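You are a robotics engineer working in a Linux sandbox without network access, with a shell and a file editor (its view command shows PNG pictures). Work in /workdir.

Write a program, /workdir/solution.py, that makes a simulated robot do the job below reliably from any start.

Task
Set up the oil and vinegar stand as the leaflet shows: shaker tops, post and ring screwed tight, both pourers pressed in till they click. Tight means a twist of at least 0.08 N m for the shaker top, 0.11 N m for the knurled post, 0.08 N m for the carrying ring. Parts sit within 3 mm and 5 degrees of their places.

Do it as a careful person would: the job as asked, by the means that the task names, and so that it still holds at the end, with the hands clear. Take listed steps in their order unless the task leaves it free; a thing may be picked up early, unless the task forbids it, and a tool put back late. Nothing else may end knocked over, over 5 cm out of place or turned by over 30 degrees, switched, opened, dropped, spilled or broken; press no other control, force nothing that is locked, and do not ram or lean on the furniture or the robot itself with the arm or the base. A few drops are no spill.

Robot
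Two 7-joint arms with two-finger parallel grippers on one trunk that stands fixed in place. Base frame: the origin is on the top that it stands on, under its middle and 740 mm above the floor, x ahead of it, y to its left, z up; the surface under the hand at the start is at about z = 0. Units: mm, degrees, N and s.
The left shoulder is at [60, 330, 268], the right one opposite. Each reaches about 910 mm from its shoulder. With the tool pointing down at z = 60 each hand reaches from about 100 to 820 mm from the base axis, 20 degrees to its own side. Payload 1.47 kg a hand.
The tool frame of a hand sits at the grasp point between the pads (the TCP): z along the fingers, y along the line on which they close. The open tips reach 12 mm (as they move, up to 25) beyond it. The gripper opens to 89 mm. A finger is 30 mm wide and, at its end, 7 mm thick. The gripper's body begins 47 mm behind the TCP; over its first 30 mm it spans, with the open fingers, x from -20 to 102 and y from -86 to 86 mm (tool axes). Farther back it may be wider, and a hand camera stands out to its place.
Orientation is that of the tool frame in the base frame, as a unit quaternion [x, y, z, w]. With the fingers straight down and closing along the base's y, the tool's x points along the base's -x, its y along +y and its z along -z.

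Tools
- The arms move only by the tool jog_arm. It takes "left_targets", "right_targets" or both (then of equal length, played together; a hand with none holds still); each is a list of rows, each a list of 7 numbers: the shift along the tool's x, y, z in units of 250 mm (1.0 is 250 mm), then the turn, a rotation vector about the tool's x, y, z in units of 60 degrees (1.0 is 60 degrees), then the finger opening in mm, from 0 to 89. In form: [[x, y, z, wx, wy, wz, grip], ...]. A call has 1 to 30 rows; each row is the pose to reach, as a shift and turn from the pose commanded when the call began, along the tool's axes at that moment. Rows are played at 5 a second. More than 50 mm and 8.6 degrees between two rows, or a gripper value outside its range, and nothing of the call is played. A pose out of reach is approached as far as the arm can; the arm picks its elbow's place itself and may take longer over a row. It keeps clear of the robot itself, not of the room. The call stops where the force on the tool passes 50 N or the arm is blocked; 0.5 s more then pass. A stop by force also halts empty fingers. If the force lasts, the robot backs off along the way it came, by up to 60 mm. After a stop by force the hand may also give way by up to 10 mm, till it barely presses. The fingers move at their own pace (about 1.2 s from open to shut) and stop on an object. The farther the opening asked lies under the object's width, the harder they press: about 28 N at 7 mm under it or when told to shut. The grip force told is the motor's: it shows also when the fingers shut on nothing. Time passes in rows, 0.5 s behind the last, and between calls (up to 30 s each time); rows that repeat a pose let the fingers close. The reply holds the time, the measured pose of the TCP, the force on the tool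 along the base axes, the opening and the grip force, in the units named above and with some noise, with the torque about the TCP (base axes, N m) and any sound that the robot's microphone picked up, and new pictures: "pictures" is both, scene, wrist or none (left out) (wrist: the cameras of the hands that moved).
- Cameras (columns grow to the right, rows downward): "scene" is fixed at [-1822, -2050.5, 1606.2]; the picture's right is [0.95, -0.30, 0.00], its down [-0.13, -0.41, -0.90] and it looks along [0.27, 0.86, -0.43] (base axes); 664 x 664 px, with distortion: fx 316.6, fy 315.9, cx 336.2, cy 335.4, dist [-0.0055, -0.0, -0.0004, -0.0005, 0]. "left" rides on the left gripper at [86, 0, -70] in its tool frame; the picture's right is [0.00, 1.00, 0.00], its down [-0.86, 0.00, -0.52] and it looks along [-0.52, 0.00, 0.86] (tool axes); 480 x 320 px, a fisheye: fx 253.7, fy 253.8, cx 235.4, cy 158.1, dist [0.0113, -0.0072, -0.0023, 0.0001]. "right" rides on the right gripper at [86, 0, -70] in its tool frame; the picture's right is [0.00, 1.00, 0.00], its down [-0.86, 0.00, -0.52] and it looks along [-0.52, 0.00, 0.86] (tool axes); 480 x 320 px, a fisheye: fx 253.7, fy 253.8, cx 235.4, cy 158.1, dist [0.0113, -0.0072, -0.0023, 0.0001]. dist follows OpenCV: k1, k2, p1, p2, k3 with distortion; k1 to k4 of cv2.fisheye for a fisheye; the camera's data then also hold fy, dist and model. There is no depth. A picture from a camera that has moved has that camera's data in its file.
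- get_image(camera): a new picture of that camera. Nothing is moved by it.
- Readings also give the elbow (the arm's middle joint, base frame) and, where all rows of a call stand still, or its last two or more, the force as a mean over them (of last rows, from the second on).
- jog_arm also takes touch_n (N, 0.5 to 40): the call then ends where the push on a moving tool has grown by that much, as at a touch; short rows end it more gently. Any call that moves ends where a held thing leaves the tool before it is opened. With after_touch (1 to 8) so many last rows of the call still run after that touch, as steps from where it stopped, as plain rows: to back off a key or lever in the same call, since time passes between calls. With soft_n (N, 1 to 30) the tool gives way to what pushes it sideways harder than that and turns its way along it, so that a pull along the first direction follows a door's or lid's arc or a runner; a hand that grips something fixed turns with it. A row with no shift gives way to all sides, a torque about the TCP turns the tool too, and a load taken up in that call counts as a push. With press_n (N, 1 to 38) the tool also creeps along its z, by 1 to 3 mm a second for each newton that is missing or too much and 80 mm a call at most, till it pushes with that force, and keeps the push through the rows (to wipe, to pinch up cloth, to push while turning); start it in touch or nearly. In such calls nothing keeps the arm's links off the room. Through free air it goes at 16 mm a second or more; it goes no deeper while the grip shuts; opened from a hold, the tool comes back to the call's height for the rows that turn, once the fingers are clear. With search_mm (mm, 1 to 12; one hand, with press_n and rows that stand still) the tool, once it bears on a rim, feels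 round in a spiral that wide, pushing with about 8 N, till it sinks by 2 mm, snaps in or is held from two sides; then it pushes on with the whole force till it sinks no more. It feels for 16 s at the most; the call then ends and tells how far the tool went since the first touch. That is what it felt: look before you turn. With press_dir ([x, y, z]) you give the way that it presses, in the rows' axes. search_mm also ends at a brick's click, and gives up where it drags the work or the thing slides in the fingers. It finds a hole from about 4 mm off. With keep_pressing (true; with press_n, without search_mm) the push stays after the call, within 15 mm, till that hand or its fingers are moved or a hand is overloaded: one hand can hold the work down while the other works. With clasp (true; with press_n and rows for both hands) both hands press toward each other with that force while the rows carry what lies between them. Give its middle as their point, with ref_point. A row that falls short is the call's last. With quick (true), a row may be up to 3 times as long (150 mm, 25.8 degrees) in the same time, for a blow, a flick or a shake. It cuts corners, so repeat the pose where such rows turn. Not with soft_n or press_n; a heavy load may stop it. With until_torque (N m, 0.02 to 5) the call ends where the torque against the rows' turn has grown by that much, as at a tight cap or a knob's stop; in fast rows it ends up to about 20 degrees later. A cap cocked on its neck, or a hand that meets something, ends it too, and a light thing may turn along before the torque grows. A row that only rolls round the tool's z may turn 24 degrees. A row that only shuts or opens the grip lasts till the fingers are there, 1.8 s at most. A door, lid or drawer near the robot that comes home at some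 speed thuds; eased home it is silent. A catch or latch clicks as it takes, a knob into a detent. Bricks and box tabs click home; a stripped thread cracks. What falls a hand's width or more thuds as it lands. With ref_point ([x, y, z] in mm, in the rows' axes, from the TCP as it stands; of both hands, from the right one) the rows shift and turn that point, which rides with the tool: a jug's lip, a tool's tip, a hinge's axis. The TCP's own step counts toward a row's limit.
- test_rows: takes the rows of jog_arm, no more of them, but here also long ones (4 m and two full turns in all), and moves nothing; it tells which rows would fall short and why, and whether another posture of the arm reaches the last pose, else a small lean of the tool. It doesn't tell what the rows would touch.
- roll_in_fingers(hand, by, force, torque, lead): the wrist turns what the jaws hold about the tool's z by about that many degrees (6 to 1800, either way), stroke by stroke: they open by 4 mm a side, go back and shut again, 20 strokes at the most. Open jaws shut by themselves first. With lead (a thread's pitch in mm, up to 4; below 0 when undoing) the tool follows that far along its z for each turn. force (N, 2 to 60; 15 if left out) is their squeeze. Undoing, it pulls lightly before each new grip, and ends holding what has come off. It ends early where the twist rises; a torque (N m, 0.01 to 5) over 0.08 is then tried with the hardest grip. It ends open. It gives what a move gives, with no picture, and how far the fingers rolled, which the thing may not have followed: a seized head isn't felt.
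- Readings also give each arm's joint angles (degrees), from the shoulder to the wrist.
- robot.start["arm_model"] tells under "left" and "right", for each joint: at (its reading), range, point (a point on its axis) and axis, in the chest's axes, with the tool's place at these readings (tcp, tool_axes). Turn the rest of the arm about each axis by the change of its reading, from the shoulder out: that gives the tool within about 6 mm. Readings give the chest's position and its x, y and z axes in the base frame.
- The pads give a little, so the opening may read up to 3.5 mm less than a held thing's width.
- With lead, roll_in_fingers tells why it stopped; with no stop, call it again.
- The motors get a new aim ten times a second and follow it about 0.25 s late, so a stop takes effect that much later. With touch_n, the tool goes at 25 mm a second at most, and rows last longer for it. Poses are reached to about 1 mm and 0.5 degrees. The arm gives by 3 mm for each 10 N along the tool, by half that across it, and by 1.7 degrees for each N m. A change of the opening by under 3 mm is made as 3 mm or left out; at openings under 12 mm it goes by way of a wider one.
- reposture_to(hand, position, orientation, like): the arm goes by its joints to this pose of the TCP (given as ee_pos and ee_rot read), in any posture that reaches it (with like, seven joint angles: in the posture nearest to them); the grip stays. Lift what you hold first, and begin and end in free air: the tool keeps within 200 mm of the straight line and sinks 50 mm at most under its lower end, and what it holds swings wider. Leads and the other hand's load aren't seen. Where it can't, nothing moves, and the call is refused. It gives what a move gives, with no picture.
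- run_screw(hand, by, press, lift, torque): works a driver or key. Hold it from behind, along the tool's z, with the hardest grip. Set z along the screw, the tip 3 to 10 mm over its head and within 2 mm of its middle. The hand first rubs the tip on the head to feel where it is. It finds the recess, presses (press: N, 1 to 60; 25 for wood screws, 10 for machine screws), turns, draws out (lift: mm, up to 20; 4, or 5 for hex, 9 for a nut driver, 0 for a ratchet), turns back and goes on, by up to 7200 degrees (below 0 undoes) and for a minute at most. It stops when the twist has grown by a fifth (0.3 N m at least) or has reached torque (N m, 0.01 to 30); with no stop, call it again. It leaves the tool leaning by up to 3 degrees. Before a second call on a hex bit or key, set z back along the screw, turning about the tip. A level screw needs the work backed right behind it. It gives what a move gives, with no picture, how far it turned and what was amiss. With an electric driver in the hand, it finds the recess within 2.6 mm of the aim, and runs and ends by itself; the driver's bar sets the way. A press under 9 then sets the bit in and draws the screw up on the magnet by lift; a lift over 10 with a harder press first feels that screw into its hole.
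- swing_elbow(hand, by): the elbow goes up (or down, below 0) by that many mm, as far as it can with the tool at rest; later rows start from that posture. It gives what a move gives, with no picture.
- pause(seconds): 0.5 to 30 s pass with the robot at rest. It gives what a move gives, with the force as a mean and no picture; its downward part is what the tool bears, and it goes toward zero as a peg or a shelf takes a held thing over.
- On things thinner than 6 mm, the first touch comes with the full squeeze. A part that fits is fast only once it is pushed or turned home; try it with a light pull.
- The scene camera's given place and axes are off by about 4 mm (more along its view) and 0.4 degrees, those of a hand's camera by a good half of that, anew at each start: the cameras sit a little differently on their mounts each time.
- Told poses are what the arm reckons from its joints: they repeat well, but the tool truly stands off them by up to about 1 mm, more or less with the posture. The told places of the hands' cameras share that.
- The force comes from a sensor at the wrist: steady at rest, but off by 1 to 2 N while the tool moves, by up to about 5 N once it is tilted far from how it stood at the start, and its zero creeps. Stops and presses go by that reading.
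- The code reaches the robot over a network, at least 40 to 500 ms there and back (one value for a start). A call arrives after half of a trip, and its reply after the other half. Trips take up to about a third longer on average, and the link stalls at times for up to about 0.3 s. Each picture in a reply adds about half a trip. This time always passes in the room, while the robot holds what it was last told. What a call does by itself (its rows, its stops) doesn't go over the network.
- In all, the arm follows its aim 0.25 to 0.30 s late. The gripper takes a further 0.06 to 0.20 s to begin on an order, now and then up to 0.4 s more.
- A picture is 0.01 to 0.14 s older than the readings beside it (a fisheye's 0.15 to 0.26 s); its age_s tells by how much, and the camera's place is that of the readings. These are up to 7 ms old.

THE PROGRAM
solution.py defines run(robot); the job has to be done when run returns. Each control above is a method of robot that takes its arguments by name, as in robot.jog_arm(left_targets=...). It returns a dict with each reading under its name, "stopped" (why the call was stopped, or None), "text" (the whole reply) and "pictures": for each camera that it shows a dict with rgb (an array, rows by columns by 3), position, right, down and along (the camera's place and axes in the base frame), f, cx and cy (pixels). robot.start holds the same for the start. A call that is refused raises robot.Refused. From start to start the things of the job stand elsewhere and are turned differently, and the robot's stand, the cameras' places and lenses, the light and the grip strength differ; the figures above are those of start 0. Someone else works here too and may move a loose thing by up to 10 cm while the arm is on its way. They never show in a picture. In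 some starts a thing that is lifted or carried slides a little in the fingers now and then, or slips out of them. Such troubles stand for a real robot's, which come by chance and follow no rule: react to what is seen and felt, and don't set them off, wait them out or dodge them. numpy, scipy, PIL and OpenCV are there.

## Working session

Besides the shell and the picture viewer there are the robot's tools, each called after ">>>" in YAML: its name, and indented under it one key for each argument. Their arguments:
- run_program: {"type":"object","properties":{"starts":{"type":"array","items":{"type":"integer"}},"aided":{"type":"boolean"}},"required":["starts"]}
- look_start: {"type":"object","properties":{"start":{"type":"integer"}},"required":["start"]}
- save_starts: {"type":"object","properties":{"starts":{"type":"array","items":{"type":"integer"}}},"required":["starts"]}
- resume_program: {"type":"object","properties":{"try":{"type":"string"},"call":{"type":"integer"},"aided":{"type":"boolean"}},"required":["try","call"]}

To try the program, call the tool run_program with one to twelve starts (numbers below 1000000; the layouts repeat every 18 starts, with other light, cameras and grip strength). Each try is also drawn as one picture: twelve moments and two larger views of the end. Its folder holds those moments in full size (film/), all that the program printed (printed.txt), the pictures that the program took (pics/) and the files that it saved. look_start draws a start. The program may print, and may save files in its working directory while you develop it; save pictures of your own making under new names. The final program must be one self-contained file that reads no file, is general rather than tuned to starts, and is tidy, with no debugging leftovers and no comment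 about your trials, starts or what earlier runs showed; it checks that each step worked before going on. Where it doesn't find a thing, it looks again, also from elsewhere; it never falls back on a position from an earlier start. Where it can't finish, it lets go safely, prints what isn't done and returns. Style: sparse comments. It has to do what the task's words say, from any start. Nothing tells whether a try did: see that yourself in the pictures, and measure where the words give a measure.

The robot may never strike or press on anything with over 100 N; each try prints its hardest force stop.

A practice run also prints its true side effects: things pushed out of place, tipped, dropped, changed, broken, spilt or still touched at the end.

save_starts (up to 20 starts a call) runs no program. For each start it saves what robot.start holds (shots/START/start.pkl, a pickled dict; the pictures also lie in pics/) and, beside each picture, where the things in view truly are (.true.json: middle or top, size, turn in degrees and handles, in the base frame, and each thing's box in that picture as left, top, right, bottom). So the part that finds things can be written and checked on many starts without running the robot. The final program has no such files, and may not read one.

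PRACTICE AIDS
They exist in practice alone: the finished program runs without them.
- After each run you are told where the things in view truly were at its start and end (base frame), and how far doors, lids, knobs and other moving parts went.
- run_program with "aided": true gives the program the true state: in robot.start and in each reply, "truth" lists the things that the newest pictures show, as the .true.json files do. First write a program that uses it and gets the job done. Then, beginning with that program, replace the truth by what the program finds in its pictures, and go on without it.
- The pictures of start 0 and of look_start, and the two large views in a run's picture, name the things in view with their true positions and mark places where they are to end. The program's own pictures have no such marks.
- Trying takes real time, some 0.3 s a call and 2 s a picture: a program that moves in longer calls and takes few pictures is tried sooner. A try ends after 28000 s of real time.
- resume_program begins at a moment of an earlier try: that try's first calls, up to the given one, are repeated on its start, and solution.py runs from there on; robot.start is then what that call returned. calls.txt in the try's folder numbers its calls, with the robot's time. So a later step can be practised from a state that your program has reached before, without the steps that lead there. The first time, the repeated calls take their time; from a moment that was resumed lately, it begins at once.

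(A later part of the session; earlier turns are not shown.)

```bash
cd /workdir && cat src/e_parts.py src/f_cell.py
```

```text
# ---------------------------------------------------------------- the things of the job

# A part is gripped at spot, where it is width wide, with the finger tips depth beyond that point.
# Pitch 0 is a hand that comes down the spot's z axis; one that comes from the side sits higher by shift.
Hold = namedtuple('Hold', 'spot width depth shift pitches')
FROM_ABOVE = (0, 15, -15, 30, -30, 45, 60, 75, 90, 105)
ANY_WAY = (0, 30, -30, 45, -45, 60, -60, 75, -75, 90, -90, 105, -105, 120, -120, 135, -135, 150, -150, 180)


class Part(Thing):
    """A part with z along its axis and a seat on its base. The first hold serves to fit it, the others only to move
    it, and finish to drive it home. It enters its seat by overlap and then goes home by travel.
    Its guises are the turns about its axis in which it looks different; turned end for end about its waist,
    it looks most alike."""
    rolls = spins = np.arange(0, 360, 15)
    turns = travel = turned = 0
    spills, home, finish, taken, guises = False, False, None, None, [0]

    def __init__(self, name, base, seat, colour=WHITE):
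        super().__init__(name, [[*solid[:8], colour if colour == BLACK else solid[8] or colour] for solid in self.solids])
        self.base, self.seat, self.end_for_end = base, seat, at(z=2 * self.waist) @ rot_y(180)

    @property
    def done(self):
        return self.host is self.base and (self.home or not self.finish)

    def trade_places(self, twin):
        self.local, twin.local, self.handled, twin.handled = twin.local, self.local, twin.handled, self.handled


class Shaker(Part):
    solids = [square(17.05, .9, 45.9), drum(12.2, 45.9, 57), drum(9.6, 56, 57, HOLE)]
    holds = [Hold(at(z=37), 34, 9, 0, FROM_ABOVE), Hold(at(z=25), 34, 9, 0, ANY_WAY)]
    rolls = spins = np.arange(0, 360, 90)
    rests = [at(), at(z=17) @ rot_y(90)]
    overlap, spills, sharpness, waist = 16, True, .5, 23.5


class Top(Part):
    solids = [drum(15.9, -.3, 14.4), drum(12, 14.4, 17, UNSEEN), drum(13.8, -.3, .7, HOLE)]
    holds = [Hold(at(z=9), 32.8, 5, 14, FROM_ABOVE), Hold(at(z=8), 32.8, 6, 0, ANY_WAY)]
    rests = [at(), at(z=16.5) @ rot_y(90), at(z=17) @ rot_y(180)]
    overlap, turns, travel, sheen, waist, finish = 5, 1.5, 3.5, 5, 8.5, holds[0]

    def spread_skin(self, shares):
        ring = round_about(16, 6.28)
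        return np.vstack([r * ring + z * UP for r, z in ((10, 1), (15, 6), (15, 10), (10, 16))]), np.full(64, WHITE)


class Post(Part):
    solids = [drum(9.7, 0, 14.8, BRASS), drum(5.8, 14.8, 106, BRASS), drum(9.8, 106, 128.6, BRASS),
              drum(3.2, 128.6, 139.5, BRASS), drum(4.8, 0, 1, HOLE)]
    holds = [Hold(at(z=118), 20, 9, 0, FROM_ABOVE),
             *(Hold(at(z=z), width, 7, 0, ANY_WAY) for z, width in ((118, 20), (75, 12), (45, 12), (8, 20)))]
    rests = [at(z=5), at(z=9) @ rot_y(89.4)]
    overlap, turns, travel, sharpness, waist, finish = 7.5, 3, 4, .58, 65, holds[0]


class Ring(Part):
    solids, hoop = [drum(8.7, 0, 13.5, BRASS), drum(5, 13.5, 18, UNSEEN)], (16.8, 3.15, 36)
    holds = [Hold(at(z=36), 40.7, 6, -5, (98, 90, 82, 105)), Hold(at(z=7), 17.6, 7, 0, ANY_WAY),
             Hold(frame([0, 0, 28], [-8, 0, 0]) @ rot_y(90), 57, 6, 0, (90, -90, 75, -75, 105, -105))]
    rolls, guises = np.array([90, 270]), range(0, 180, 15)
    rests = [at(z=10.6) @ rot_y(98) @ rot_z(90)]
    overlap, turns, travel, sharpness, waist, finish = 6, 3, 4, .52, 36, Hold(at(z=36), 6.5, 4, 0, ())


class Bottle(Part):
    solids = [*cones([(22.45, 0), (22.35, 70), (20.8, 81), (16.1, 89), (10.7, 95), (10.8, 116)]), drum(8.6, 115, 116, HOLE)]
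    holds = [Hold(at(z=106), 22, 8, 6, FROM_ABOVE), Hold(at(z=55), 45.5, 12, 0, ANY_WAY)]
    rests = [at(), at(z=23) @ rot_y(90)]
    overlap, spills, sharpness, waist = 20, True, .4, 50


class Pourer(Part):
    solids = [*cones([(5.9, 0), (8.1, 17.4)], WOOD), drum(10.9, 17.4, 28.5), *cones([(3.8, 28.5), (1.7, 62)])]
    holds = [Hold(at(z=23), 21.6, 8, 11, (90, 82, 98, 75, 105)), Hold(at(z=23), 21.6, 8, 0, ANY_WAY)]
    rests = [at(z=11) @ rot_y(90)]
    overlap, travel, sharpness, waist = 15, 1, .67, 23
    finish = Hold(at(z=28.5), 13, -4, 0, ())


class Leaflet(Thing):
    """A folded sheet that stands like a tent behind the stand; z runs up its front."""
    solids = [slab(-210, 210, 0, 1, 0, 305), slab(-209, 209, 2, 100, 0, 290, UNSEEN), slab(-220, 220, 0, 1, -13, -12, TABLE),
              *(slab(x, x + 1, 0, 1, 5, 45, TABLE) for x in (-221, 220))]
    rests = [frame([0, -95, 0], [-29.5, 0, 0])]
    sharpness, front = .72, 110


class Block(Thing):
    solids, sharpness = [slab(-100, 100, -28, 28, 0, 20, WOOD)], .7


SQUARE_SEATS = [(-45.5, -36.2), (45.5, -36.2)]
ROUND_SEATS = [(-58.2, 30), (58.2, 30)]
STUD = (0, 12)
PLINTH = [slab(-100, 100, -70, 70, 17.8, 18.8), slab(-99, 99, -69, 69, 0, 17, UNSEEN),
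          drum(3.5, 19, 31.5, BRASS, *STUD),
          *(square(20.2, 19, 36.2, BRASS, *xy) for xy in SQUARE_SEATS),
          *(drum(26.5, 19, 40.2, BRASS, *xy) for xy in ROUND_SEATS)]
MAST = [drum(52, 0, 45), drum(38, 45, 92), slab(-105, 72, -25, 25, 90, 110),
        *(slab(-60 - z / 4, 42 - z / 4.5, -20, 20, z, z + 130) for z in range(110, 900, 130))]


# ---------------------------------------------------------------- getting about

HOVER, RISE, DRAG, APART = 60, 25, 30, 128
Plan = namedtuple('Plan', 'cost arm pose joints opening hold')


class Cell:
    """The arms, what stands round them, and the ways between. While things are missing, the hands keep above a floor
    as high as these."""

    def __init__(self, robot):
        self.readings = dict(robot.start)
        self.arms = [Arm(robot, side, self.readings) for side in HANDS]
        feet = [drum(r, 0, z, WHITE, arm.base[0] + x, arm.base[1])
                for arm in self.arms for x, r, z in ((0, 67, 18), (0, 52, 215), (-80, 26, 70))]
        self.trunk = Thing('trunk', MAST + feet, at())
        self.things, self.last_places = [], []
        self.floor = self.doubt = 0
        self.table = None
        self.walls = np.array([[0, 1, 0, 480], [0, -1, 0, 480], [-.707, .707, 0, 580], [-.707, -.707, 0, 580]])

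    def found(self):
        return [thing for thing in self.things if thing.pose is not None]

    def on_table(self, points, margin=0, front=FRONT):
        if self.table is None:
            return length(points - [300, 0, 0]) < 400 - margin
        x, y, _ = np.moveaxis(apply(inv(self.table), points), -1, 0)
        return np.min([640 - np.abs(x), y - front, WALL - y, points[..., 0] + 130], 0) > margin

    def assembly(self, base):
        """The base and all that rides on it as one thing, and the found things that are no part of that."""
        places = {thing: place for thing in self.things if (place := thing.place_on(base)) is not None}
        whole = base
        if len(places) > 1:
            whole = Thing(base.name, np.vstack([t.solids + np.r_[p[:3, 3], [0] * 6] for t, p in places.items()]), base.pose)
        return whole, [thing for thing in self.found() if thing not in places]

    def ground(self, without):
        return Ground([self.trunk, *(thing for thing in self.assembly(without)[1] if not isinstance(thing.host, Arm))])

    def other(self, arm):
        return self.arms[arm is self.arms[0]]

    def gaps(self, arm, q, opening, load=None, other=None):
        """The free space round the arm, and round what it holds, for each row of joint angles."""
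        centres, radii = arm.balls(q, opening, load)
        d = np.minimum((centres @ self.walls[:, :3].T + self.walls[:, 3]).min(-1), centres[..., 2] - self.floor)
        d += 8 * ((radii < 4) & (d > 4))
        for thing in [self.trunk, *self.found(), *self.last_places]:
            if thing is not arm.load:
                d = np.minimum(d, thing.distance(centres))
        theirs = self.other(arm).links((self.other(arm).joints if other is None else other)[None])
        axis = np.vstack([theirs[1][0, :-2], self.other(arm).points[1], apply(theirs[0], UP * [[0], [-90], [-170]])[0]])
        d = np.minimum(d, cdist(centres.reshape(-1, 3), axis).min(1).reshape(d.shape) - APART)
        return (d - radii * np.where(radii > 15, 1.12, 1)).min(1)

    def set_table(self, plinth):
        """Takes the table to lie in line with the stand, with the wall behind, and finds each arm a rest out of the way."""
        self.table, inward = plinth, -plinth[:3, 1]
        self.walls = np.r_[inward, WALL - inward @ plinth[:3, 3]][None]
        q = np.array([[q1, *fold] for q1 in range(-90, 31, 10) for fold in (FOLDED[1:], (-14, 0, 88, 0, 106, 0))], float)
        for arm in self.arms:
            merit = np.minimum(length(arm.forward(q)[0][:, :2, 3] - plinth[:2, 3]), 520) - np.abs(q[:, 0]) + 2 * q[:, 1]
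            arm.parked = q[np.argmax(merit + 20 * np.minimum(self.gaps(arm, q, OPEN, other=FOLDED), 35))]

    def route(self, arm, goal):
        """Joint waypoints to the goal, from a roadmap whose edges are checked only when a shortest way uses them."""
        ends, load = np.array([arm.joints, goal]), arm.load_balls()
        poses = arm.forward(ends)[0]
        tight = self.gaps(arm, ends, arm.width, load) - 1
        shifts = [at(z=z) @ poses @ at(z=-back) for z, back in ((40, 0), (90, 0), (150, 0), (240, 0), (0, 70), (90, 70))]
        near, ok = arm.solve(np.array(shifts), np.tile(ends, (len(shifts), 1)))
        near = near[ok]

        def clear(q):
            away = np.abs(q[:, None] - ends).max(-1)
            ok = self.gaps(arm, q, arm.width, load) >= np.minimum((tight + margin / 35 * away).min(1), margin)
            return ok & (arm.spill_angle(q) < arm.spill_angle(ends).max() + 20)

        def free(a, b):
            q = np.linspace(a, b, int(np.abs(b - a).max() / 1.5) + 2)
            between_ends = np.abs(q[:, None] - ends).max(-1).min(1) > 15
            return not arm.shuns(q[between_ends]).any() and clear(q[1::7]).all() and clear(q).all()

        for spread, margin in ((12, 22), (30, 22), (20, 14), (50, 14), (20, 7), (50, 7)):
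            mixed = ends[0] + RNG.uniform(-.3, 1.3, (120, 1)).clip(0, 1) * (ends[1] - ends[0])
            mixed += spread * RNG.normal([0, -.5, 0, -.3, 0, 0, 0], [1, 1, 0, 1, 1, 1, 1], (120, 7))
            extra = np.vstack([near, arm.levelled(mixed[arm.allows(mixed)])])
            nodes = np.vstack([ends, extra[clear(extra) & ~arm.shuns(extra)]])
            hands = arm.forward(nodes)[0][:, :3, 3]
            cost = cdist(nodes, nodes, 'chebyshev') + cdist(hands, hands) / 5 + 20
            checked = set()
            for _ in range(400):
                total, after = dijkstra(cost, indices=1, return_predecessors=True)
                if np.isinf(total[0]):
                    break
                path = [0]
                while path[-1] != 1:
                    path.append(after[path[-1]])
                for i, j in zip(path, path[1:]):
                    if (i, j) not in checked and not free(nodes[i], nodes[j]):
                        cost[i, j] = cost[j, i] = 0
                        break
                    checked.add((i, j))
                else:
                    return nodes[path]
        arm.failed = np.vstack([arm.failed, goal])
        raise Trouble(f'no free way for the {arm.side} arm')

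    def travel(self, arm, goal):
        path = self.route(arm, goal)
        for a, b in zip(path, path[1:]):
            for parts in range(1, 9):
                q = np.linspace(a, b, 2 * parts + 1)
                hands = arm.forward(q)[0][:, :3, 3]
                if length(hands[1::2] - (hands[:-1:2] + hands[2::2]) / 2).max() < 35 and np.abs(q[2] - q[0]).max() < 150:
                    break
            for stop in q[2::2] if np.abs(b - a).max() > .5 else ():
                arm.repose(stop)

    def rise(self, arm):
        """Lifts the hand straight up above the floor; where it cannot get so high, the floor is lowered to it."""
        poses = at(z=np.arange(0, 260, 20)) @ arm.aim
        q, ok = arm.solve(poses, arm.joints)
        gaps = self.gaps(arm, q, arm.width, arm.load_balls()).clip(max=10)
        steps = np.argmin(np.r_[(np.diff(gaps) > 1) & ok[1:], False])
        self.floor = np.clip(self.floor + gaps[steps], 0, self.floor)
        if steps:
            arm.straight(poses[steps])

    def take_turn(self, arm, goal):
        """Brings the arm to the goal, once the other one is out of the way."""
        other = self.other(arm)
        if other.load is None and np.abs(other.joints - other.parked).max() > 5:
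            self.travel(other, other.parked)
        self.travel(arm, goal)

    def rate(self, arm, poses, starts, opening):
        """Joint angles at the starts, and the cost of the straight ways from there to the poses."""
        q, ok = arm.solve(poses)
        begin = q.copy()
        begin[ok], reached = arm.solve(starts[ok], q[ok])
        ok[ok] = reached & (np.abs(begin - q)[ok].max(1) < 40)
        cost = np.full(len(q), np.inf)
        if ok.any():
            gaps = [self.gaps(arm, (q + k * (begin - q))[ok], opening, other=self.other(arm).parked) for k in (0, .3, .6, 1)]
            gap = np.minimum(np.min(gaps, 0), gaps[-1] - 4)
            slack = np.minimum(q[ok] - arm.limits[:, 0], arm.limits[:, 1] - q[ok]).min(1).clip(0, q[ok, 3] - 20)
            cost[ok] = np.where(gap > 1, 60 / np.maximum(gap, 1), np.inf) + 20 / (slack + 2)
        cost[arm.shuns(begin) | arm.shuns(q)] += 20
        return begin, cost + np.abs(begin - arm.joints).max(1) / 80 + self.doubt * RNG.random(len(q))

    def pick_options(self, arm, part, hold, ground):
        """For each pitch, the best way to take the part, with the finger tips kept off the ground."""
        slides, last_resort = [0] if hold is part.holds[0] else [0, -5, 5, -10, 10], 8 * (hold.width > 50)
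        tip = tip_reach(hold.width)
        pitch, slide, roll = (a.reshape(-1, len(part.rolls)) for a in np.meshgrid(hold.pitches, slides, part.rolls))
        poses = part.pose @ hold.spot @ pointing_down(roll, pitch)
        poses = poses @ at(x=slide + hold.shift * np.sin(np.radians(pitch)), z=hold.depth - tip)
        corners = np.array([[x, y * (hold.width / 2 + 7), tip] for x in (-15, 15) for y in (-1, 1)])
        back = (1.5 + ground.depth(apply(poses, corners)).max(-1)).clip(0) / np.maximum(-poses[..., 2, 2], .1)
        poses, ok = poses @ at(z=-back), (back < hold.depth - 2.2) & (poses[..., 2, 2] < .1)
        best = {}
        for spare, extra in ((26, 0), (11, 4)):
            q, cost = np.zeros(ok.shape + (7,)), np.full(ok.shape, np.inf)
            q[ok], cost[ok] = self.rate(arm, poses[ok], poses[ok] @ at(z=-HOVER), hold.width + spare)
            cost += extra + last_resort + np.abs(slide) / 3 + angle_between(poses[..., :3, 2], -UP) / 8
            for i, j in enumerate(cost.argmin(1)):
                if cost[i, j] < (best[i].cost if i in best else np.inf):
                    best[i] = Plan(cost[i, j], arm, poses[i, j], q[i, j], hold.width + spare, hold)
        return list(best.values())

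    def plan_place(self, arm, part, seats, held, hold):
        """The best of the seats for a part that the tool holds at the pose held, in the part's frame."""
        poses, opening = seats @ held, hold.width + 10
        q, cost = self.rate(arm, poses, at(z=part.overlap + RISE) @ poses, opening)
        ok = np.isfinite(cost)
        cost[ok] += self.rate(arm, poses[ok], poses[ok] @ at(z=-HOVER), opening)[1]
        cost += isinstance(part, Ring) * 8 * (np.abs(seats[:, :3, 0] @ seats[0, :3, 0]) < .99)
        i = cost.argmin()
        return Plan(cost[i] / 2, arm, poses[i], q[i], opening, hold)

    def plan_pick(self, part, seats, holds):
        """The cheapest grasp that also serves to put the part on one of the seats."""
        ground = self.ground(part)
        plans = [pick._replace(cost=pick.cost + self.plan_place(arm, part, seats, inv(part.pose) @ pick.pose, hold).cost)
                 for arm in self.arms for hold in holds for pick in self.pick_options(arm, part, hold, ground)]
        return min((plan for plan in plans if plan.cost < 70), key=lambda plan: plan.cost, default=None)

    def free_spots(self, part, rests, n=1500):
        """Places on the table well away from all else, the nearest first: for each, the part's poses in one of the rests."""
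        poses = frame(RNG.uniform([100, -550, 0], [700, 550, 0], (n, 3))) @ rot_z(RNG.uniform(0, 360, n)) @ RNG.choice(rests, n)
        points = apply(poses, part.skin[::4])
        room = np.min([thing.distance(points) for thing in [self.trunk, *self.found()] if thing is not part], (0, 2))
        room *= (self.on_table(points, 90) & (apply(inv(self.table), points)[..., 1] < 220)).all(1)
        cost = length(points.mean(1) - part.middle) + 200 * RNG.random(n) - 30 * room.clip(0, 50)
        return poses[np.argsort(cost)[:30], None] @ rot_z(part.rolls - part.rolls[0])

    def resting_places(self, part):
        """Poses in which to set a part down the same way up as it was taken."""
        rest = min(part.rests, key=lambda rest: abs(rest[2, 2] - part.taken[2, 2]))
        return np.vstack(self.free_spots(part, [rest]))

    def plan_detour(self, part, seats):
        """A grasp and a place on the table from which the part is easier to fit."""
        start, fallback = part.pose, None
        for stops in self.free_spots(part, part.rests[:1] if part.spills else part.rests[isinstance(part, Post):]):
            plan = self.plan_pick(part, stops, part.holds)
            if plan:
                part.pose = stops[0]
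                onward = self.plan_pick(part, seats, part.holds[:1])
                part.pose = start
                if onward and onward.cost < 35:
                    return plan, stops
                if not fallback or stops[0, 2, 2] > fallback[1][0, 2, 2]:
                    fallback = plan, stops
        return fallback or (None, None)

    def plan_drag(self, part, n=300):
        """Where to set the shut finger tips on the part, and the shift that draws it into the open."""
        ground, points, shifts = self.ground(part), apply(part.pose, part.skin), DRAG * round_about(DRAG, 8)
        swept = points + shifts[:, None, None] * np.linspace(.2, 1, 5)[:, None, None]
        beside = swept[:, -1:] + 22 * round_about(22, 10)[:, None]
        crowding = 5 * np.mean(ground.depth(swept) > 3, (1, 2)) + np.mean(ground.depth(beside) > 3, (1, 2))
        shift = frame(shifts[np.argmin(crowding + .02 * RNG.random(len(shifts)))])
        shell = np.vstack(apply(part.pose, part.shell))
        crest = shell[shell[:, 2] > shell[:, 2].max() - 2].mean(0) - .1 * shift[:3, 3]
        poses = frame(crest, RNG.normal(0, [20, 20, 0], (n, 3))) @ pointing_down(RNG.uniform(0, 360, n))
        lowest_edge = -np.clip(8 * poses[:, 2, :2], -1, 1) * [12, 4]
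        poses = at(z=9) @ poses @ at(*-lowest_edge.T, -tip_reach(0))
        plans = []
        for arm in self.arms:
            (q, cost), (_, onward) = (self.rate(arm, each, each @ at(z=-HOVER), 0) for each in (poses, shift @ poses))
            cost += onward + angle_between(poses[:, :3, 2], -UP) - np.abs(poses[:, :3, 0] @ shift[:3, 3]) / 2
            plans.append(Plan(cost.min(), arm, poses[cost.argmin()], q[cost.argmin()], 0, None))
        return min(plans, key=lambda plan: plan.cost), shift

    def plan_strokes(self, grip, opening, least):
        """The arm with the widest free range of rolls about a grip from above; these rolls, and their joints."""
        plans = []
        for arm in self.arms:
            rolls = np.arange(0, 360, 6.)
            poses = grip @ rot_z(rolls)
            q, cost = self.rate(arm, poses, poses @ at(z=-HOVER), opening)
            free = np.isfinite(cost) & (cost <= max(25, cost.min() + 8) + self.doubt)
            joined = free & np.roll(free, 1) & (np.abs(q - np.roll(q, 1, 0)).max(1) < 20)
            for first in np.nonzero(free & ~joined)[0]:
                n = np.argmin(np.roll(joined, -first - 1)) + 1
                busy = np.abs(arm.joints - arm.parked).max() > 5
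                if 6 * n > least:
                    plans.append((n * (2 if busy else 1), arm, rolls[first] + 6 * np.arange(n), np.roll(q, -first, 0)[:n]))
        if not plans:
            raise Trouble('no room to turn the hand')
        return max(plans, key=lambda plan: plan[0])[1:]
```

```bash
cd /workdir && cat src/g_find.py src/h_sight.py
```

```text
# ---------------------------------------------------------------- finding things

# Lightness, yellowness and redness of each material, counted from the table's, and how much they vary.
TONES = np.float32([[1 / 3, 1 / 3, 1 / 3], [.5, .5, -1], [.65, -1.35, .7]])
MATERIALS = [([40, 27, 0], [45, 9, 5]), ([-145, 11, 3], [38, 11, 6]), ([-90, 67, -44], [42, 28, 20]),
             ([-115, 46, 41], [42, 20, 20]), ([-20, 108, -36], [55, 30, 14]), ([-10, 83, -3], [45, 20, 8])]
COMPASS = round_about(12, 2 * np.pi)[:, :2]


def density(tones, mean, spread):
    spread = np.float32(spread)
    return np.prod((1 + ((tones - np.float32(mean)) / spread) ** 2 / 6) ** -3.5 / spread, -1)


class Evidence:
    """For each pixel of a view and each material: 0.5 if it shows there, -0.5 if not, 0 if known things leave it open."""

    def __init__(self, view, things):
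        self.view, self.rays, self.doubtful, self.searched = view, np.float32(view.rays()), [], set()
        self.maps = np.zeros(self.rays.shape[:2] + (TABLE + 1,), np.float32)
        ground = view.eye - self.rays * view.eye[2] / np.minimum(self.rays[..., 2:], -.01)
        blocked = view.covered(view.blockers, 3) | ~view.inside(view.pixels(), 1)
        table = (length(ground - [330, 0, 0]) < 420) & (ground[..., 0] > 30) & ~blocked & ~view.covered(things)
        if table.sum() < 1500:
            return
        tones = view.image @ TONES.T
        light, yellow, _ = np.median(tones[table], 0)
        tones -= np.median(tones[table & (tones[..., 1] <= yellow) & (tones[..., 0] > light - 60)], 0)
        weight = np.exp(-length(tones / np.float32([50, 9, 7])) ** 2)
        sums = cv2.GaussianBlur(np.dstack([tones * weight[..., None], weight]), (0, 0), 12)
        local = tones - np.minimum(sums[..., :3] / (sums[..., 3:] + .02), np.float32([70, 9, 9]))
        bare, shaded, scuffed = (density(local, [0, 0, 0], [10, 4, 3]), density(local, [-35, 0, 0], [25, 5, 4]),
                                 density(local, [5, 25, 0], [10, 18, 4]))
        odds = np.dstack([density(tones, *material) for material in MATERIALS] + [4 * bare + shaded + .15 * scuffed])
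        self.maps[~blocked] = (odds / (odds.sum(-1, keepdims=True) + 1e-8) - .5)[~blocked]
        self.doubtful = [thing for thing in things if self.bare_share(thing) > .35]
        for thing in things:
            self.explain(thing)

    def bare_share(self, thing):
        """How much of the thing lies where the picture shows the table."""
        points, matt = thing.posed_skin(thing.pose)
        return np.mean(self.lookup(self.view.project(points[matt & (thing.skin_kinds != TABLE)]), TABLE) > .2)

    def explain(self, thing):
        """A known thing may hide anything. Other materials than its own count only before the plinth and the block."""
        for kind in np.unique(thing.hull[:, 8]).astype(int):
            unexplained = np.arange(TABLE + 1) != kind
            unexplained[[RED, WOOD, TABLE]] &= kind != WOOD, kind != BRASS, False
            pixels = self.view.covered([thing], 2, kind)
            self.maps[pixels] = self.maps[pixels].clip(0) * unexplained * (not isinstance(thing, (Leaflet, Part)))

    def lookup(self, uv, kinds):
        u, v = np.moveaxis(np.rint(uv).astype(int), -1, 0)
        return self.maps[v.clip(0, self.maps.shape[0] - 1), u.clip(0, self.maps.shape[1] - 1), kinds]

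    def likeness(self, thing, poses):
        """From 0 to 1: whether the thing's materials show where the poses put them, with table round about."""
        points, matt = thing.posed_skin(poses)
        shown = self.lookup(self.view.project(points), thing.skin_kinds)
        groups = thing.skin_kinds[:, None] == np.unique(thing.skin_kinds)
        shares = (matt * (shown + .5) * (shown != 0)) @ groups / (matt * np.where(shown == 0, .3, 1) @ groups)
        shares = np.sort(shares)[:, -2:]  # further materials may well be hidden
        uv = self.view.project(apply(poses, thing.shell[:, np.r_[0:16:2, 32:48:2]].reshape(-1, 3)))
        margin = 3 + 400 / length(poses[:, None, None, :3, 3] - self.view.eye)
        around = np.take_along_axis(uv, (uv @ COMPASS.T).argmax(1)[..., None], 1) + margin * COMPASS
        return shares.prod(1) ** (1 / shares.shape[1]) * np.sqrt(.5 + self.lookup(around, TABLE).mean(1))

    def guesses(self, thing, rests, n):
        """Poses at rest that put some point of the thing on a pixel of its material."""
        beside = cv2.GaussianBlur(self.maps[..., TABLE] + .5, (0, 0), 5) ** 2 * (self.rays[..., 2] < -.3)
        points = RNG.integers(len(thing.skin), size=n)
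        pixels = np.zeros(n, int)
        for kind in np.unique(thing.skin_kinds):
            weight = np.cumsum(self.maps[..., kind].clip(0) * beside, dtype=float)
            these = thing.skin_kinds[points] == kind
            pixels[these] = np.searchsorted(weight, RNG.random(these.sum()) * weight[-1])
        poses = rot_z(RNG.uniform(0, 360, n)) @ rests[RNG.integers(len(rests), size=n)]
        rays, offsets = self.rays.reshape(-1, 3)[pixels], apply(poses, thing.skin[points, None])[:, 0]
        poses[:, :3, 3] += self.view.eye + rays * (offsets[:, 2:] - self.view.eye[2]) / rays[:, 2:] - offsets
        return poses[thing.skin_kinds[points] != TABLE]


def shaken(thing, pose, n=20):
    """Poses round this one, half of them turned end for end."""
    middle = apply(pose, (thing.low + thing.high)[None] / 2)[0]
    moves = frame(middle + RNG.normal(0, 6, (n, 3)), RNG.normal(0, 12, (n, 3))) @ rot_z(180 * np.arange(n)) @ frame(-middle)
    return moves @ pose @ rot_z(RNG.normal(0, 20, n))


def candidates(thing, source, evidence, rest, possible, ground=None):
    """Distinct poses of the thing that suit the source picture, each moved to where it suits all the evidence best.
    With a ground they may lean and lie on what stands there."""
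    middle, size, rests = (thing.low + thing.high) / 2, length(thing.high - thing.low), rest[None]
    if ground:
        rests = frame(turn=RNG.normal(0, 15, (300, 3))) @ rest
        rests = at(z=RNG.uniform(0, 22, 300) - apply(rests, thing.skin)[..., 2].min(1)) @ rests
    poses = source.guesses(thing, rests, 16000)
    poses = ground.settle(thing, poses) if ground else poses
    poses = poses[possible(apply(poses, thing.skin[::4]))][:3000]
    scores = source.likeness(thing, poses)
    if not (scores > .1).any():
        return []
    for share, keep, tries in ((1, 40, 25), (.6, 20, 40), (.3, 8, 60), (.15, 4, 80), (.08, 4, 80)):
        poses = poses[np.argsort(-scores)[:300]]
        places = apply(poses, middle[None])
        crowded = np.tril(cdist(places[:, 0], places[:, 0]) < size / 3, -1).sum(1)
        order = np.argsort(crowded // (keep // 5 + 1), kind='stable')[:keep]
        poses, places, keep = poses[order], places[order], len(order)
        shifts, turns = RNG.normal(size=(2, keep, tries, 3)) * share
        shifts *= (size / 12 + 3) * (1 - UP)
        turns *= 1500 / (size + 20) * (1 if ground else UP)
        turns[..., 2] += 90 * RNG.integers(4, size=(keep, tries)) * (RNG.random((keep, tries)) < .2)
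        shifts[:, 0] = turns[:, 0] = 0
        trials = frame(places + shifts, turns * UP) @ frame(turn=turns * (1 - UP)) @ frame(-places) @ poses[:, None]
        trials = ground.settle(thing, trials) if ground else trials
        totals = sum(each.likeness(thing, trials.reshape(-1, 4, 4)) for each in evidence).reshape(keep, tries)
        totals *= possible(apply(trials, thing.skin[::4]))
        poses, scores = trials[np.arange(keep), totals.argmax(1)], totals.max(1)
    return poses[np.argsort(-scores)]


# ---------------------------------------------------------------- looking

SPOTS = np.mgrid[-60:900:40, -700:720:40, 0:1].reshape(3, -1).T
SEEN, CLEAR, MEMORY = .42, .66, 20


def quality(view, points, things):
    """How well the view shows the points, from 0 to 1."""
    uv, ways = view.project(points), points - view.eye
    hidden = view.sample(view.covered(things).astype(np.float32), uv.reshape(-1, len(SPOTS), 2)).reshape(uv.shape[:-1])
    return view.inside(uv, 15) * (1 - hidden) * np.clip((720 - length(ways)) / 300, .03, 1)


def around(centre, spread):
    weights = np.exp(-(length(SPOTS - centre * [1, 1, 0]) / spread) ** 2 / 2) + 1e-9
    return weights / weights.sum()


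def best_of(options):
    return max(options, key=lambda option: option[0], default=(0, None))


ANYWHERE = around(np.array([350, 0, 0]), 330)


class Sight:
    """Takes pictures and keeps the poses of the cell's things up to date."""

    def __init__(self, cell):
        self.cell = cell
        self.told = {arm: inv(arm.pose) @ told_pose(cell.readings['pictures'][arm.side]) for arm in cell.arms}
        self.mounts, self.finger_views, self.last = {}, {arm: [] for arm in cell.arms}, {}
        self.evidence, self.prior, self.seen = [], ANYWHERE, np.zeros(len(SPOTS))
        for arm in cell.arms:
            self.take_in(arm, cell.readings['pictures'][arm.side])

    def calibrate(self, arm, picture):
        """Finds where the camera truly sits from the outline of the open fingers."""
        views, trials = self.finger_views[arm], [Thing('fingers', FINGER_ENDS, at()) for _ in range(3)]
        views.append(View(picture, self.told[arm]))
        fingers = best_of((fit(each, views, [2, 2, 3.5, .2, .2, .2], self.told[arm]), each) for each in trials)[1]
        self.mounts[arm] = inv(fingers.pose) @ self.told[arm]

    def take_in(self, arm, picture):
        if arm not in self.mounts or arm.width > OPEN - 1 and len(self.finger_views[arm]) < 5:
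            self.calibrate(arm, picture)
        blockers = [Thing('hand', hand_solids(arm.width), arm.pose), self.cell.trunk]
        for each in self.cell.arms:
            centres, radii = each.balls(each.joints[None], each.width)
            solids = [drum(r, z - r, z + r, WHITE, x, y) for (x, y, z), r in zip(centres[0], radii)]
            blockers.append(Thing('arm', solids[:12] if each is arm else solids, at()))
        self.last[arm] = View(picture, arm.pose @ self.mounts[arm], blockers)
        return self.last[arm]

    def look(self, arm):
        """Takes a picture, and gives up the loose things that it shows to be gone."""
        arm.call('pause', seconds=.5)
        view = self.take_in(arm, arm.robot.get_image(camera=arm.side)['pictures'][arm.side])
        view.evidence = Evidence(view, self.cell.found())
        for thing in view.evidence.doubtful:
            if thing.host is None and thing.pose is not None and length(thing.middle - view.eye) < 450:
                if self.refit(thing, view, [3, 3, 0, 0, 0, 3]) < SEEN - .1:
                    self.lose(thing)
        return view

    def lose(self, thing):
        """Gives up the thing's pose. The arms still keep off that place till it is found."""
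        self.cell.last_places += [Thing(each.name, each.hull, each.pose) for each in self.cell.found()
                                  if each.place_on(thing) is not None and not isinstance(each.host, Arm)]
        self.prior = around(thing.middle, 80) + .2 * around(thing.middle, 250) + .05 * ANYWHERE
        self.evidence, self.seen, thing.last_seen = [], 0 * self.seen, thing.middle
        thing.host = thing.local = None
        return Trouble(f'the {thing.name} is not where it was')

    def refit(self, thing, view, sigma, pivot=None, restarts=(at(),), wider=None):
        """Corrects the pose of the thing, with all that it carries; if it shows poorly, also from the restarts (moves
        in the base frame) with a wider sigma. Returns how well it showed, NaN if it is out of sight."""
        whole, others = self.cell.assembly(thing)
        before, best = thing.pose, fit(whole, [view], sigma, pivot, others)
        merit, pose, middle = best, whole.pose, whole.middle
        for move in restarts if best < CLEAR else ():
            whole.pose = move @ before
            support = fit(whole, [view], wider or np.multiply(sigma, 3), None if pivot is None else move @ pivot, others)
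            penalty = .05 + .01 * min(length(whole.middle - middle), 20)
            if support - penalty > merit:
                best, merit, pose = support, support - penalty, whole.pose
        thing.pose = pose if best > SEEN else before
        return best

    def verify(self, thing, pose, evidence, lean):
        """A pose near to this one and how well the thing's edges show there; 0 unless its marks show bare table."""
        whole, others = self.cell.assembly(thing)
        whole.pose, turn = pose, 300 / length(whole.high - whole.low)
        views = [each.view for each in evidence[-5:]]
        support = fit(whole, views, [3, 3, 3 * lean, turn * lean, turn * lean, turn], others=others)
        good = support > thing.sharpness and sum(each.bare_share(whole) > .6 for each in self.evidence[-10:]) < len(evidence)
        for mark in apply(whole.pose, whole.shell[whole.hull[:, 8] == TABLE]):
            if good and max(np.mean(each.lookup(each.view.project(mark), TABLE) > .2) for each in self.evidence) < .4:
                self.attend(thing, whole.pose, mark[0])
                good = False
        pose, thing.local = whole.pose, None
        return support if good else 0, pose

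    def adopt(self, thing, support, pose):
        if support:
            thing.local = pose
            for each in self.evidence:
                each.explain(thing)
        return support > 0

    def attend(self, thing, pose, place):
        """Keeps a pose in mind for the next picture, and draws that toward the place."""
        thing.hunches = [pose, *thing.hunches[:2]]
        self.prior = np.maximum(self.prior, .2 * around(place, 50))

    def judge(self, thing, poses, lean):
        """The best of the poses that two pictures agree on. A place that only one shows is marked for another look."""
        whole, options = self.cell.assembly(thing)[0], []
        for pose in poses:
            scores = np.array([each.likeness(whole, pose[None])[0] for each in self.evidence])
            if (scores > .35).sum() > 1:
                evidence = [self.evidence[i] for i in np.nonzero(scores > .25)[0]]
                support, pose = self.verify(thing, pose, evidence, lean)
                options.append((support, pose))
                if thing.handled and pose[2, 2] < .9:
                    options.append(self.verify(thing, pose @ thing.end_for_end, evidence, lean))
            elif scores.max() > .45:
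                self.attend(thing, pose, pose[:3, 3])
        return best_of(options)

    def detect(self, thing, source, lean):
        """Sets the thing's pose if it is found. A weak match counts only after more pictures."""
        whole, ground = self.cell.assembly(thing)[0], self.cell.ground(thing)

        def possible(points):
            sunk = np.mean((ground.depth(points) > 2) & (points[..., 2] > 0), -1)
            return self.cell.on_table(points, front=thing.front).all(-1) & (sunk < .3) & (points[..., 2].min(-1) < 45)

        poses, thing.hunches = thing.hunches, []
        for rest in thing.rests if thing.handled or len(self.evidence) == MEMORY else thing.rests[:1]:
            poses = [*candidates(whole, source, self.evidence[-10:], rest, possible, ground if lean else None), *poses]
        support, pose = self.judge(thing, poses, lean)
        if thing.handled and 0 < support < CLEAR:
            support, pose = best_of([(support, pose), self.judge(thing, ground.settle(whole, shaken(whole, pose)), True)])
        if 0 < support < CLEAR - .015 * (len(self.evidence) - 2):
            self.attend(thing, pose, pose[:3, 3])
            return False
        return self.adopt(thing, support, pose)

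    def recall(self, part):
        """Tries a part that was last seen at its seat on that seat, where its material may not stand out."""
        if part.base.pose is None or part.last_seen is None:
            return False
        seat = part.base.pose @ part.seat @ at(z=part.travel / 2)
        near = [each for each in self.evidence if length(each.view.eye - seat[:3, 3]) < 450
                and each.view.inside(each.view.project(seat[:3, 3]), 20)]
        if len(near) < 2 or length((part.last_seen - seat[:3, 3])[:2]) > 25:
            return False
        return self.adopt(part, *best_of(self.verify(part, seat @ rot_z(spin), near, True) for spin in part.guises))

    def turn_over(self, part, view):
        """Turns the part end for end if the picture shows it so. Seen from its open end, the outline suits both ways."""
        options = []
        for pose in part.pose, part.pose @ part.end_for_end:
            part.pose, open_end_shows = pose, (view.eye - pose[:3, 3]) @ pose[:3, 2] < 0
            options.append((self.refit(part, view, [4, 4, 0, 0, 0, 6]) + .08 * open_end_shows, part.pose))
        over = options[1][0] > max(options[0][0], SEEN)
        part.pose = options[int(over)][1]
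        return over

    def best_view(self):
        """The arm and joint angles that show the most of what is needed for the least travel."""
        cell, n, options = self.cell, 400, []
        need = self.prior * .3 ** self.seen * np.where(cell.on_table(SPOTS, 30), 1, .02 if cell.table is not None else .2)
        loaded = [arm for arm in cell.arms if arm.load]
        for arm in loaded or cell.arms:
            if cell.table is None:
                places = RNG.uniform([270, -130, 350], [400, 130, 420], (n, 3))
            else:
                places = SPOTS[RNG.choice(len(need), n, p=need / need.sum())] + RNG.normal([0, 0, 290], [130, 130, 60], (n, 3))
            upright = loaded and arm.load.spills
            turns = at(*-arm.pose[:3, 3]) @ arm.pose if upright else pointing_down(0, RNG.uniform(-25, 10, n))
            poses = frame(places) @ rot_z(RNG.uniform(0, 360, n)) @ turns
            q, ok = arm.solve(poses)
            ok &= places[:, 0] > 100
            ok[ok] = cell.gaps(arm, q[ok], OPEN, arm.load_balls(), cell.other(arm).parked) > 30
            ok &= ~arm.shuns(q)
            q, poses, view = q[ok], poses[ok] @ self.mounts[arm], copy(self.last[arm])
            if not len(q):
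                continue
            hand = view.blockers[0]
            held = [Thing(arm.load.name, arm.load.hull, hand.pose @ arm.load.local)] if loaded else []
            seen = quality(view, apply(view.pose @ inv(poses), SPOTS), [hand, *held])
            effort = 200 + np.abs(q - arm.joints).max(1) + np.abs(cell.other(arm).joints - cell.other(arm).parked).max()
            for i in np.argsort(-seen @ need / effort)[:12]:
                view.pose = poses[i]
                options.append((seen[i] * (quality(view, SPOTS, [cell.trunk, *cell.found()]) > 0) @ need / effort[i], arm, q[i]))
        if not options:
            raise Trouble('no place to look from')
        return best_of(options)[1:]

    def look_round(self):
        for arm in self.cell.arms:
            self.cell.rise(arm)
        arm, joints = self.best_view()
        if arm.load is None and arm.grip < OPEN:
            arm.set_grip(OPEN)
        self.cell.take_turn(arm, joints)
        return self.look(arm)

    def study(self, view):
        cell = self.cell
        self.evidence = [*self.evidence[1 - MEMORY:], view.evidence]
        self.seen += quality(view, SPOTS, [*view.blockers, *cell.found()])
        awaited = set()
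        for thing in cell.things:
            # A part is not looked for while a larger one of its material is missing, whose foot might pass for it.
            if thing.local is not None or len(self.evidence) < 2 or awaited & set(thing.skin_kinds):
                continue
            leans = (False, True)[:1 + (isinstance(thing, Part) and len(self.evidence) > (3 if thing.handled else 15))]
            tasks = [(source, lean) for lean in leans for source in self.evidence[::-1] if (thing, lean) not in source.searched]
            for source, lean in tasks:
                source.searched.add((thing, lean))
            if not (thing.handled and self.recall(thing)):
                any(self.detect(thing, *task) for task in tasks)
            if cell.table is None:
                if thing.local is None:
                    return
                cell.set_table(thing.pose)
            if thing.local is None and isinstance(thing, Part):
                awaited |= set(thing.skin_kinds)

    def search(self):
        """Looks from place to place till all things are found."""
        cell = self.cell
        for _ in range(20):
            missing = [thing for thing in cell.things if thing.local is None]
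            cell.floor = max([0] + [min(cell.assembly(thing)[0].high[2], 265) for thing in missing])
            if not missing:
                cell.last_places = []
                return
            self.study(self.look_round())
        self.seen /= 2
        raise Trouble('not found: ' + ', '.join(thing.name for thing in missing))
```

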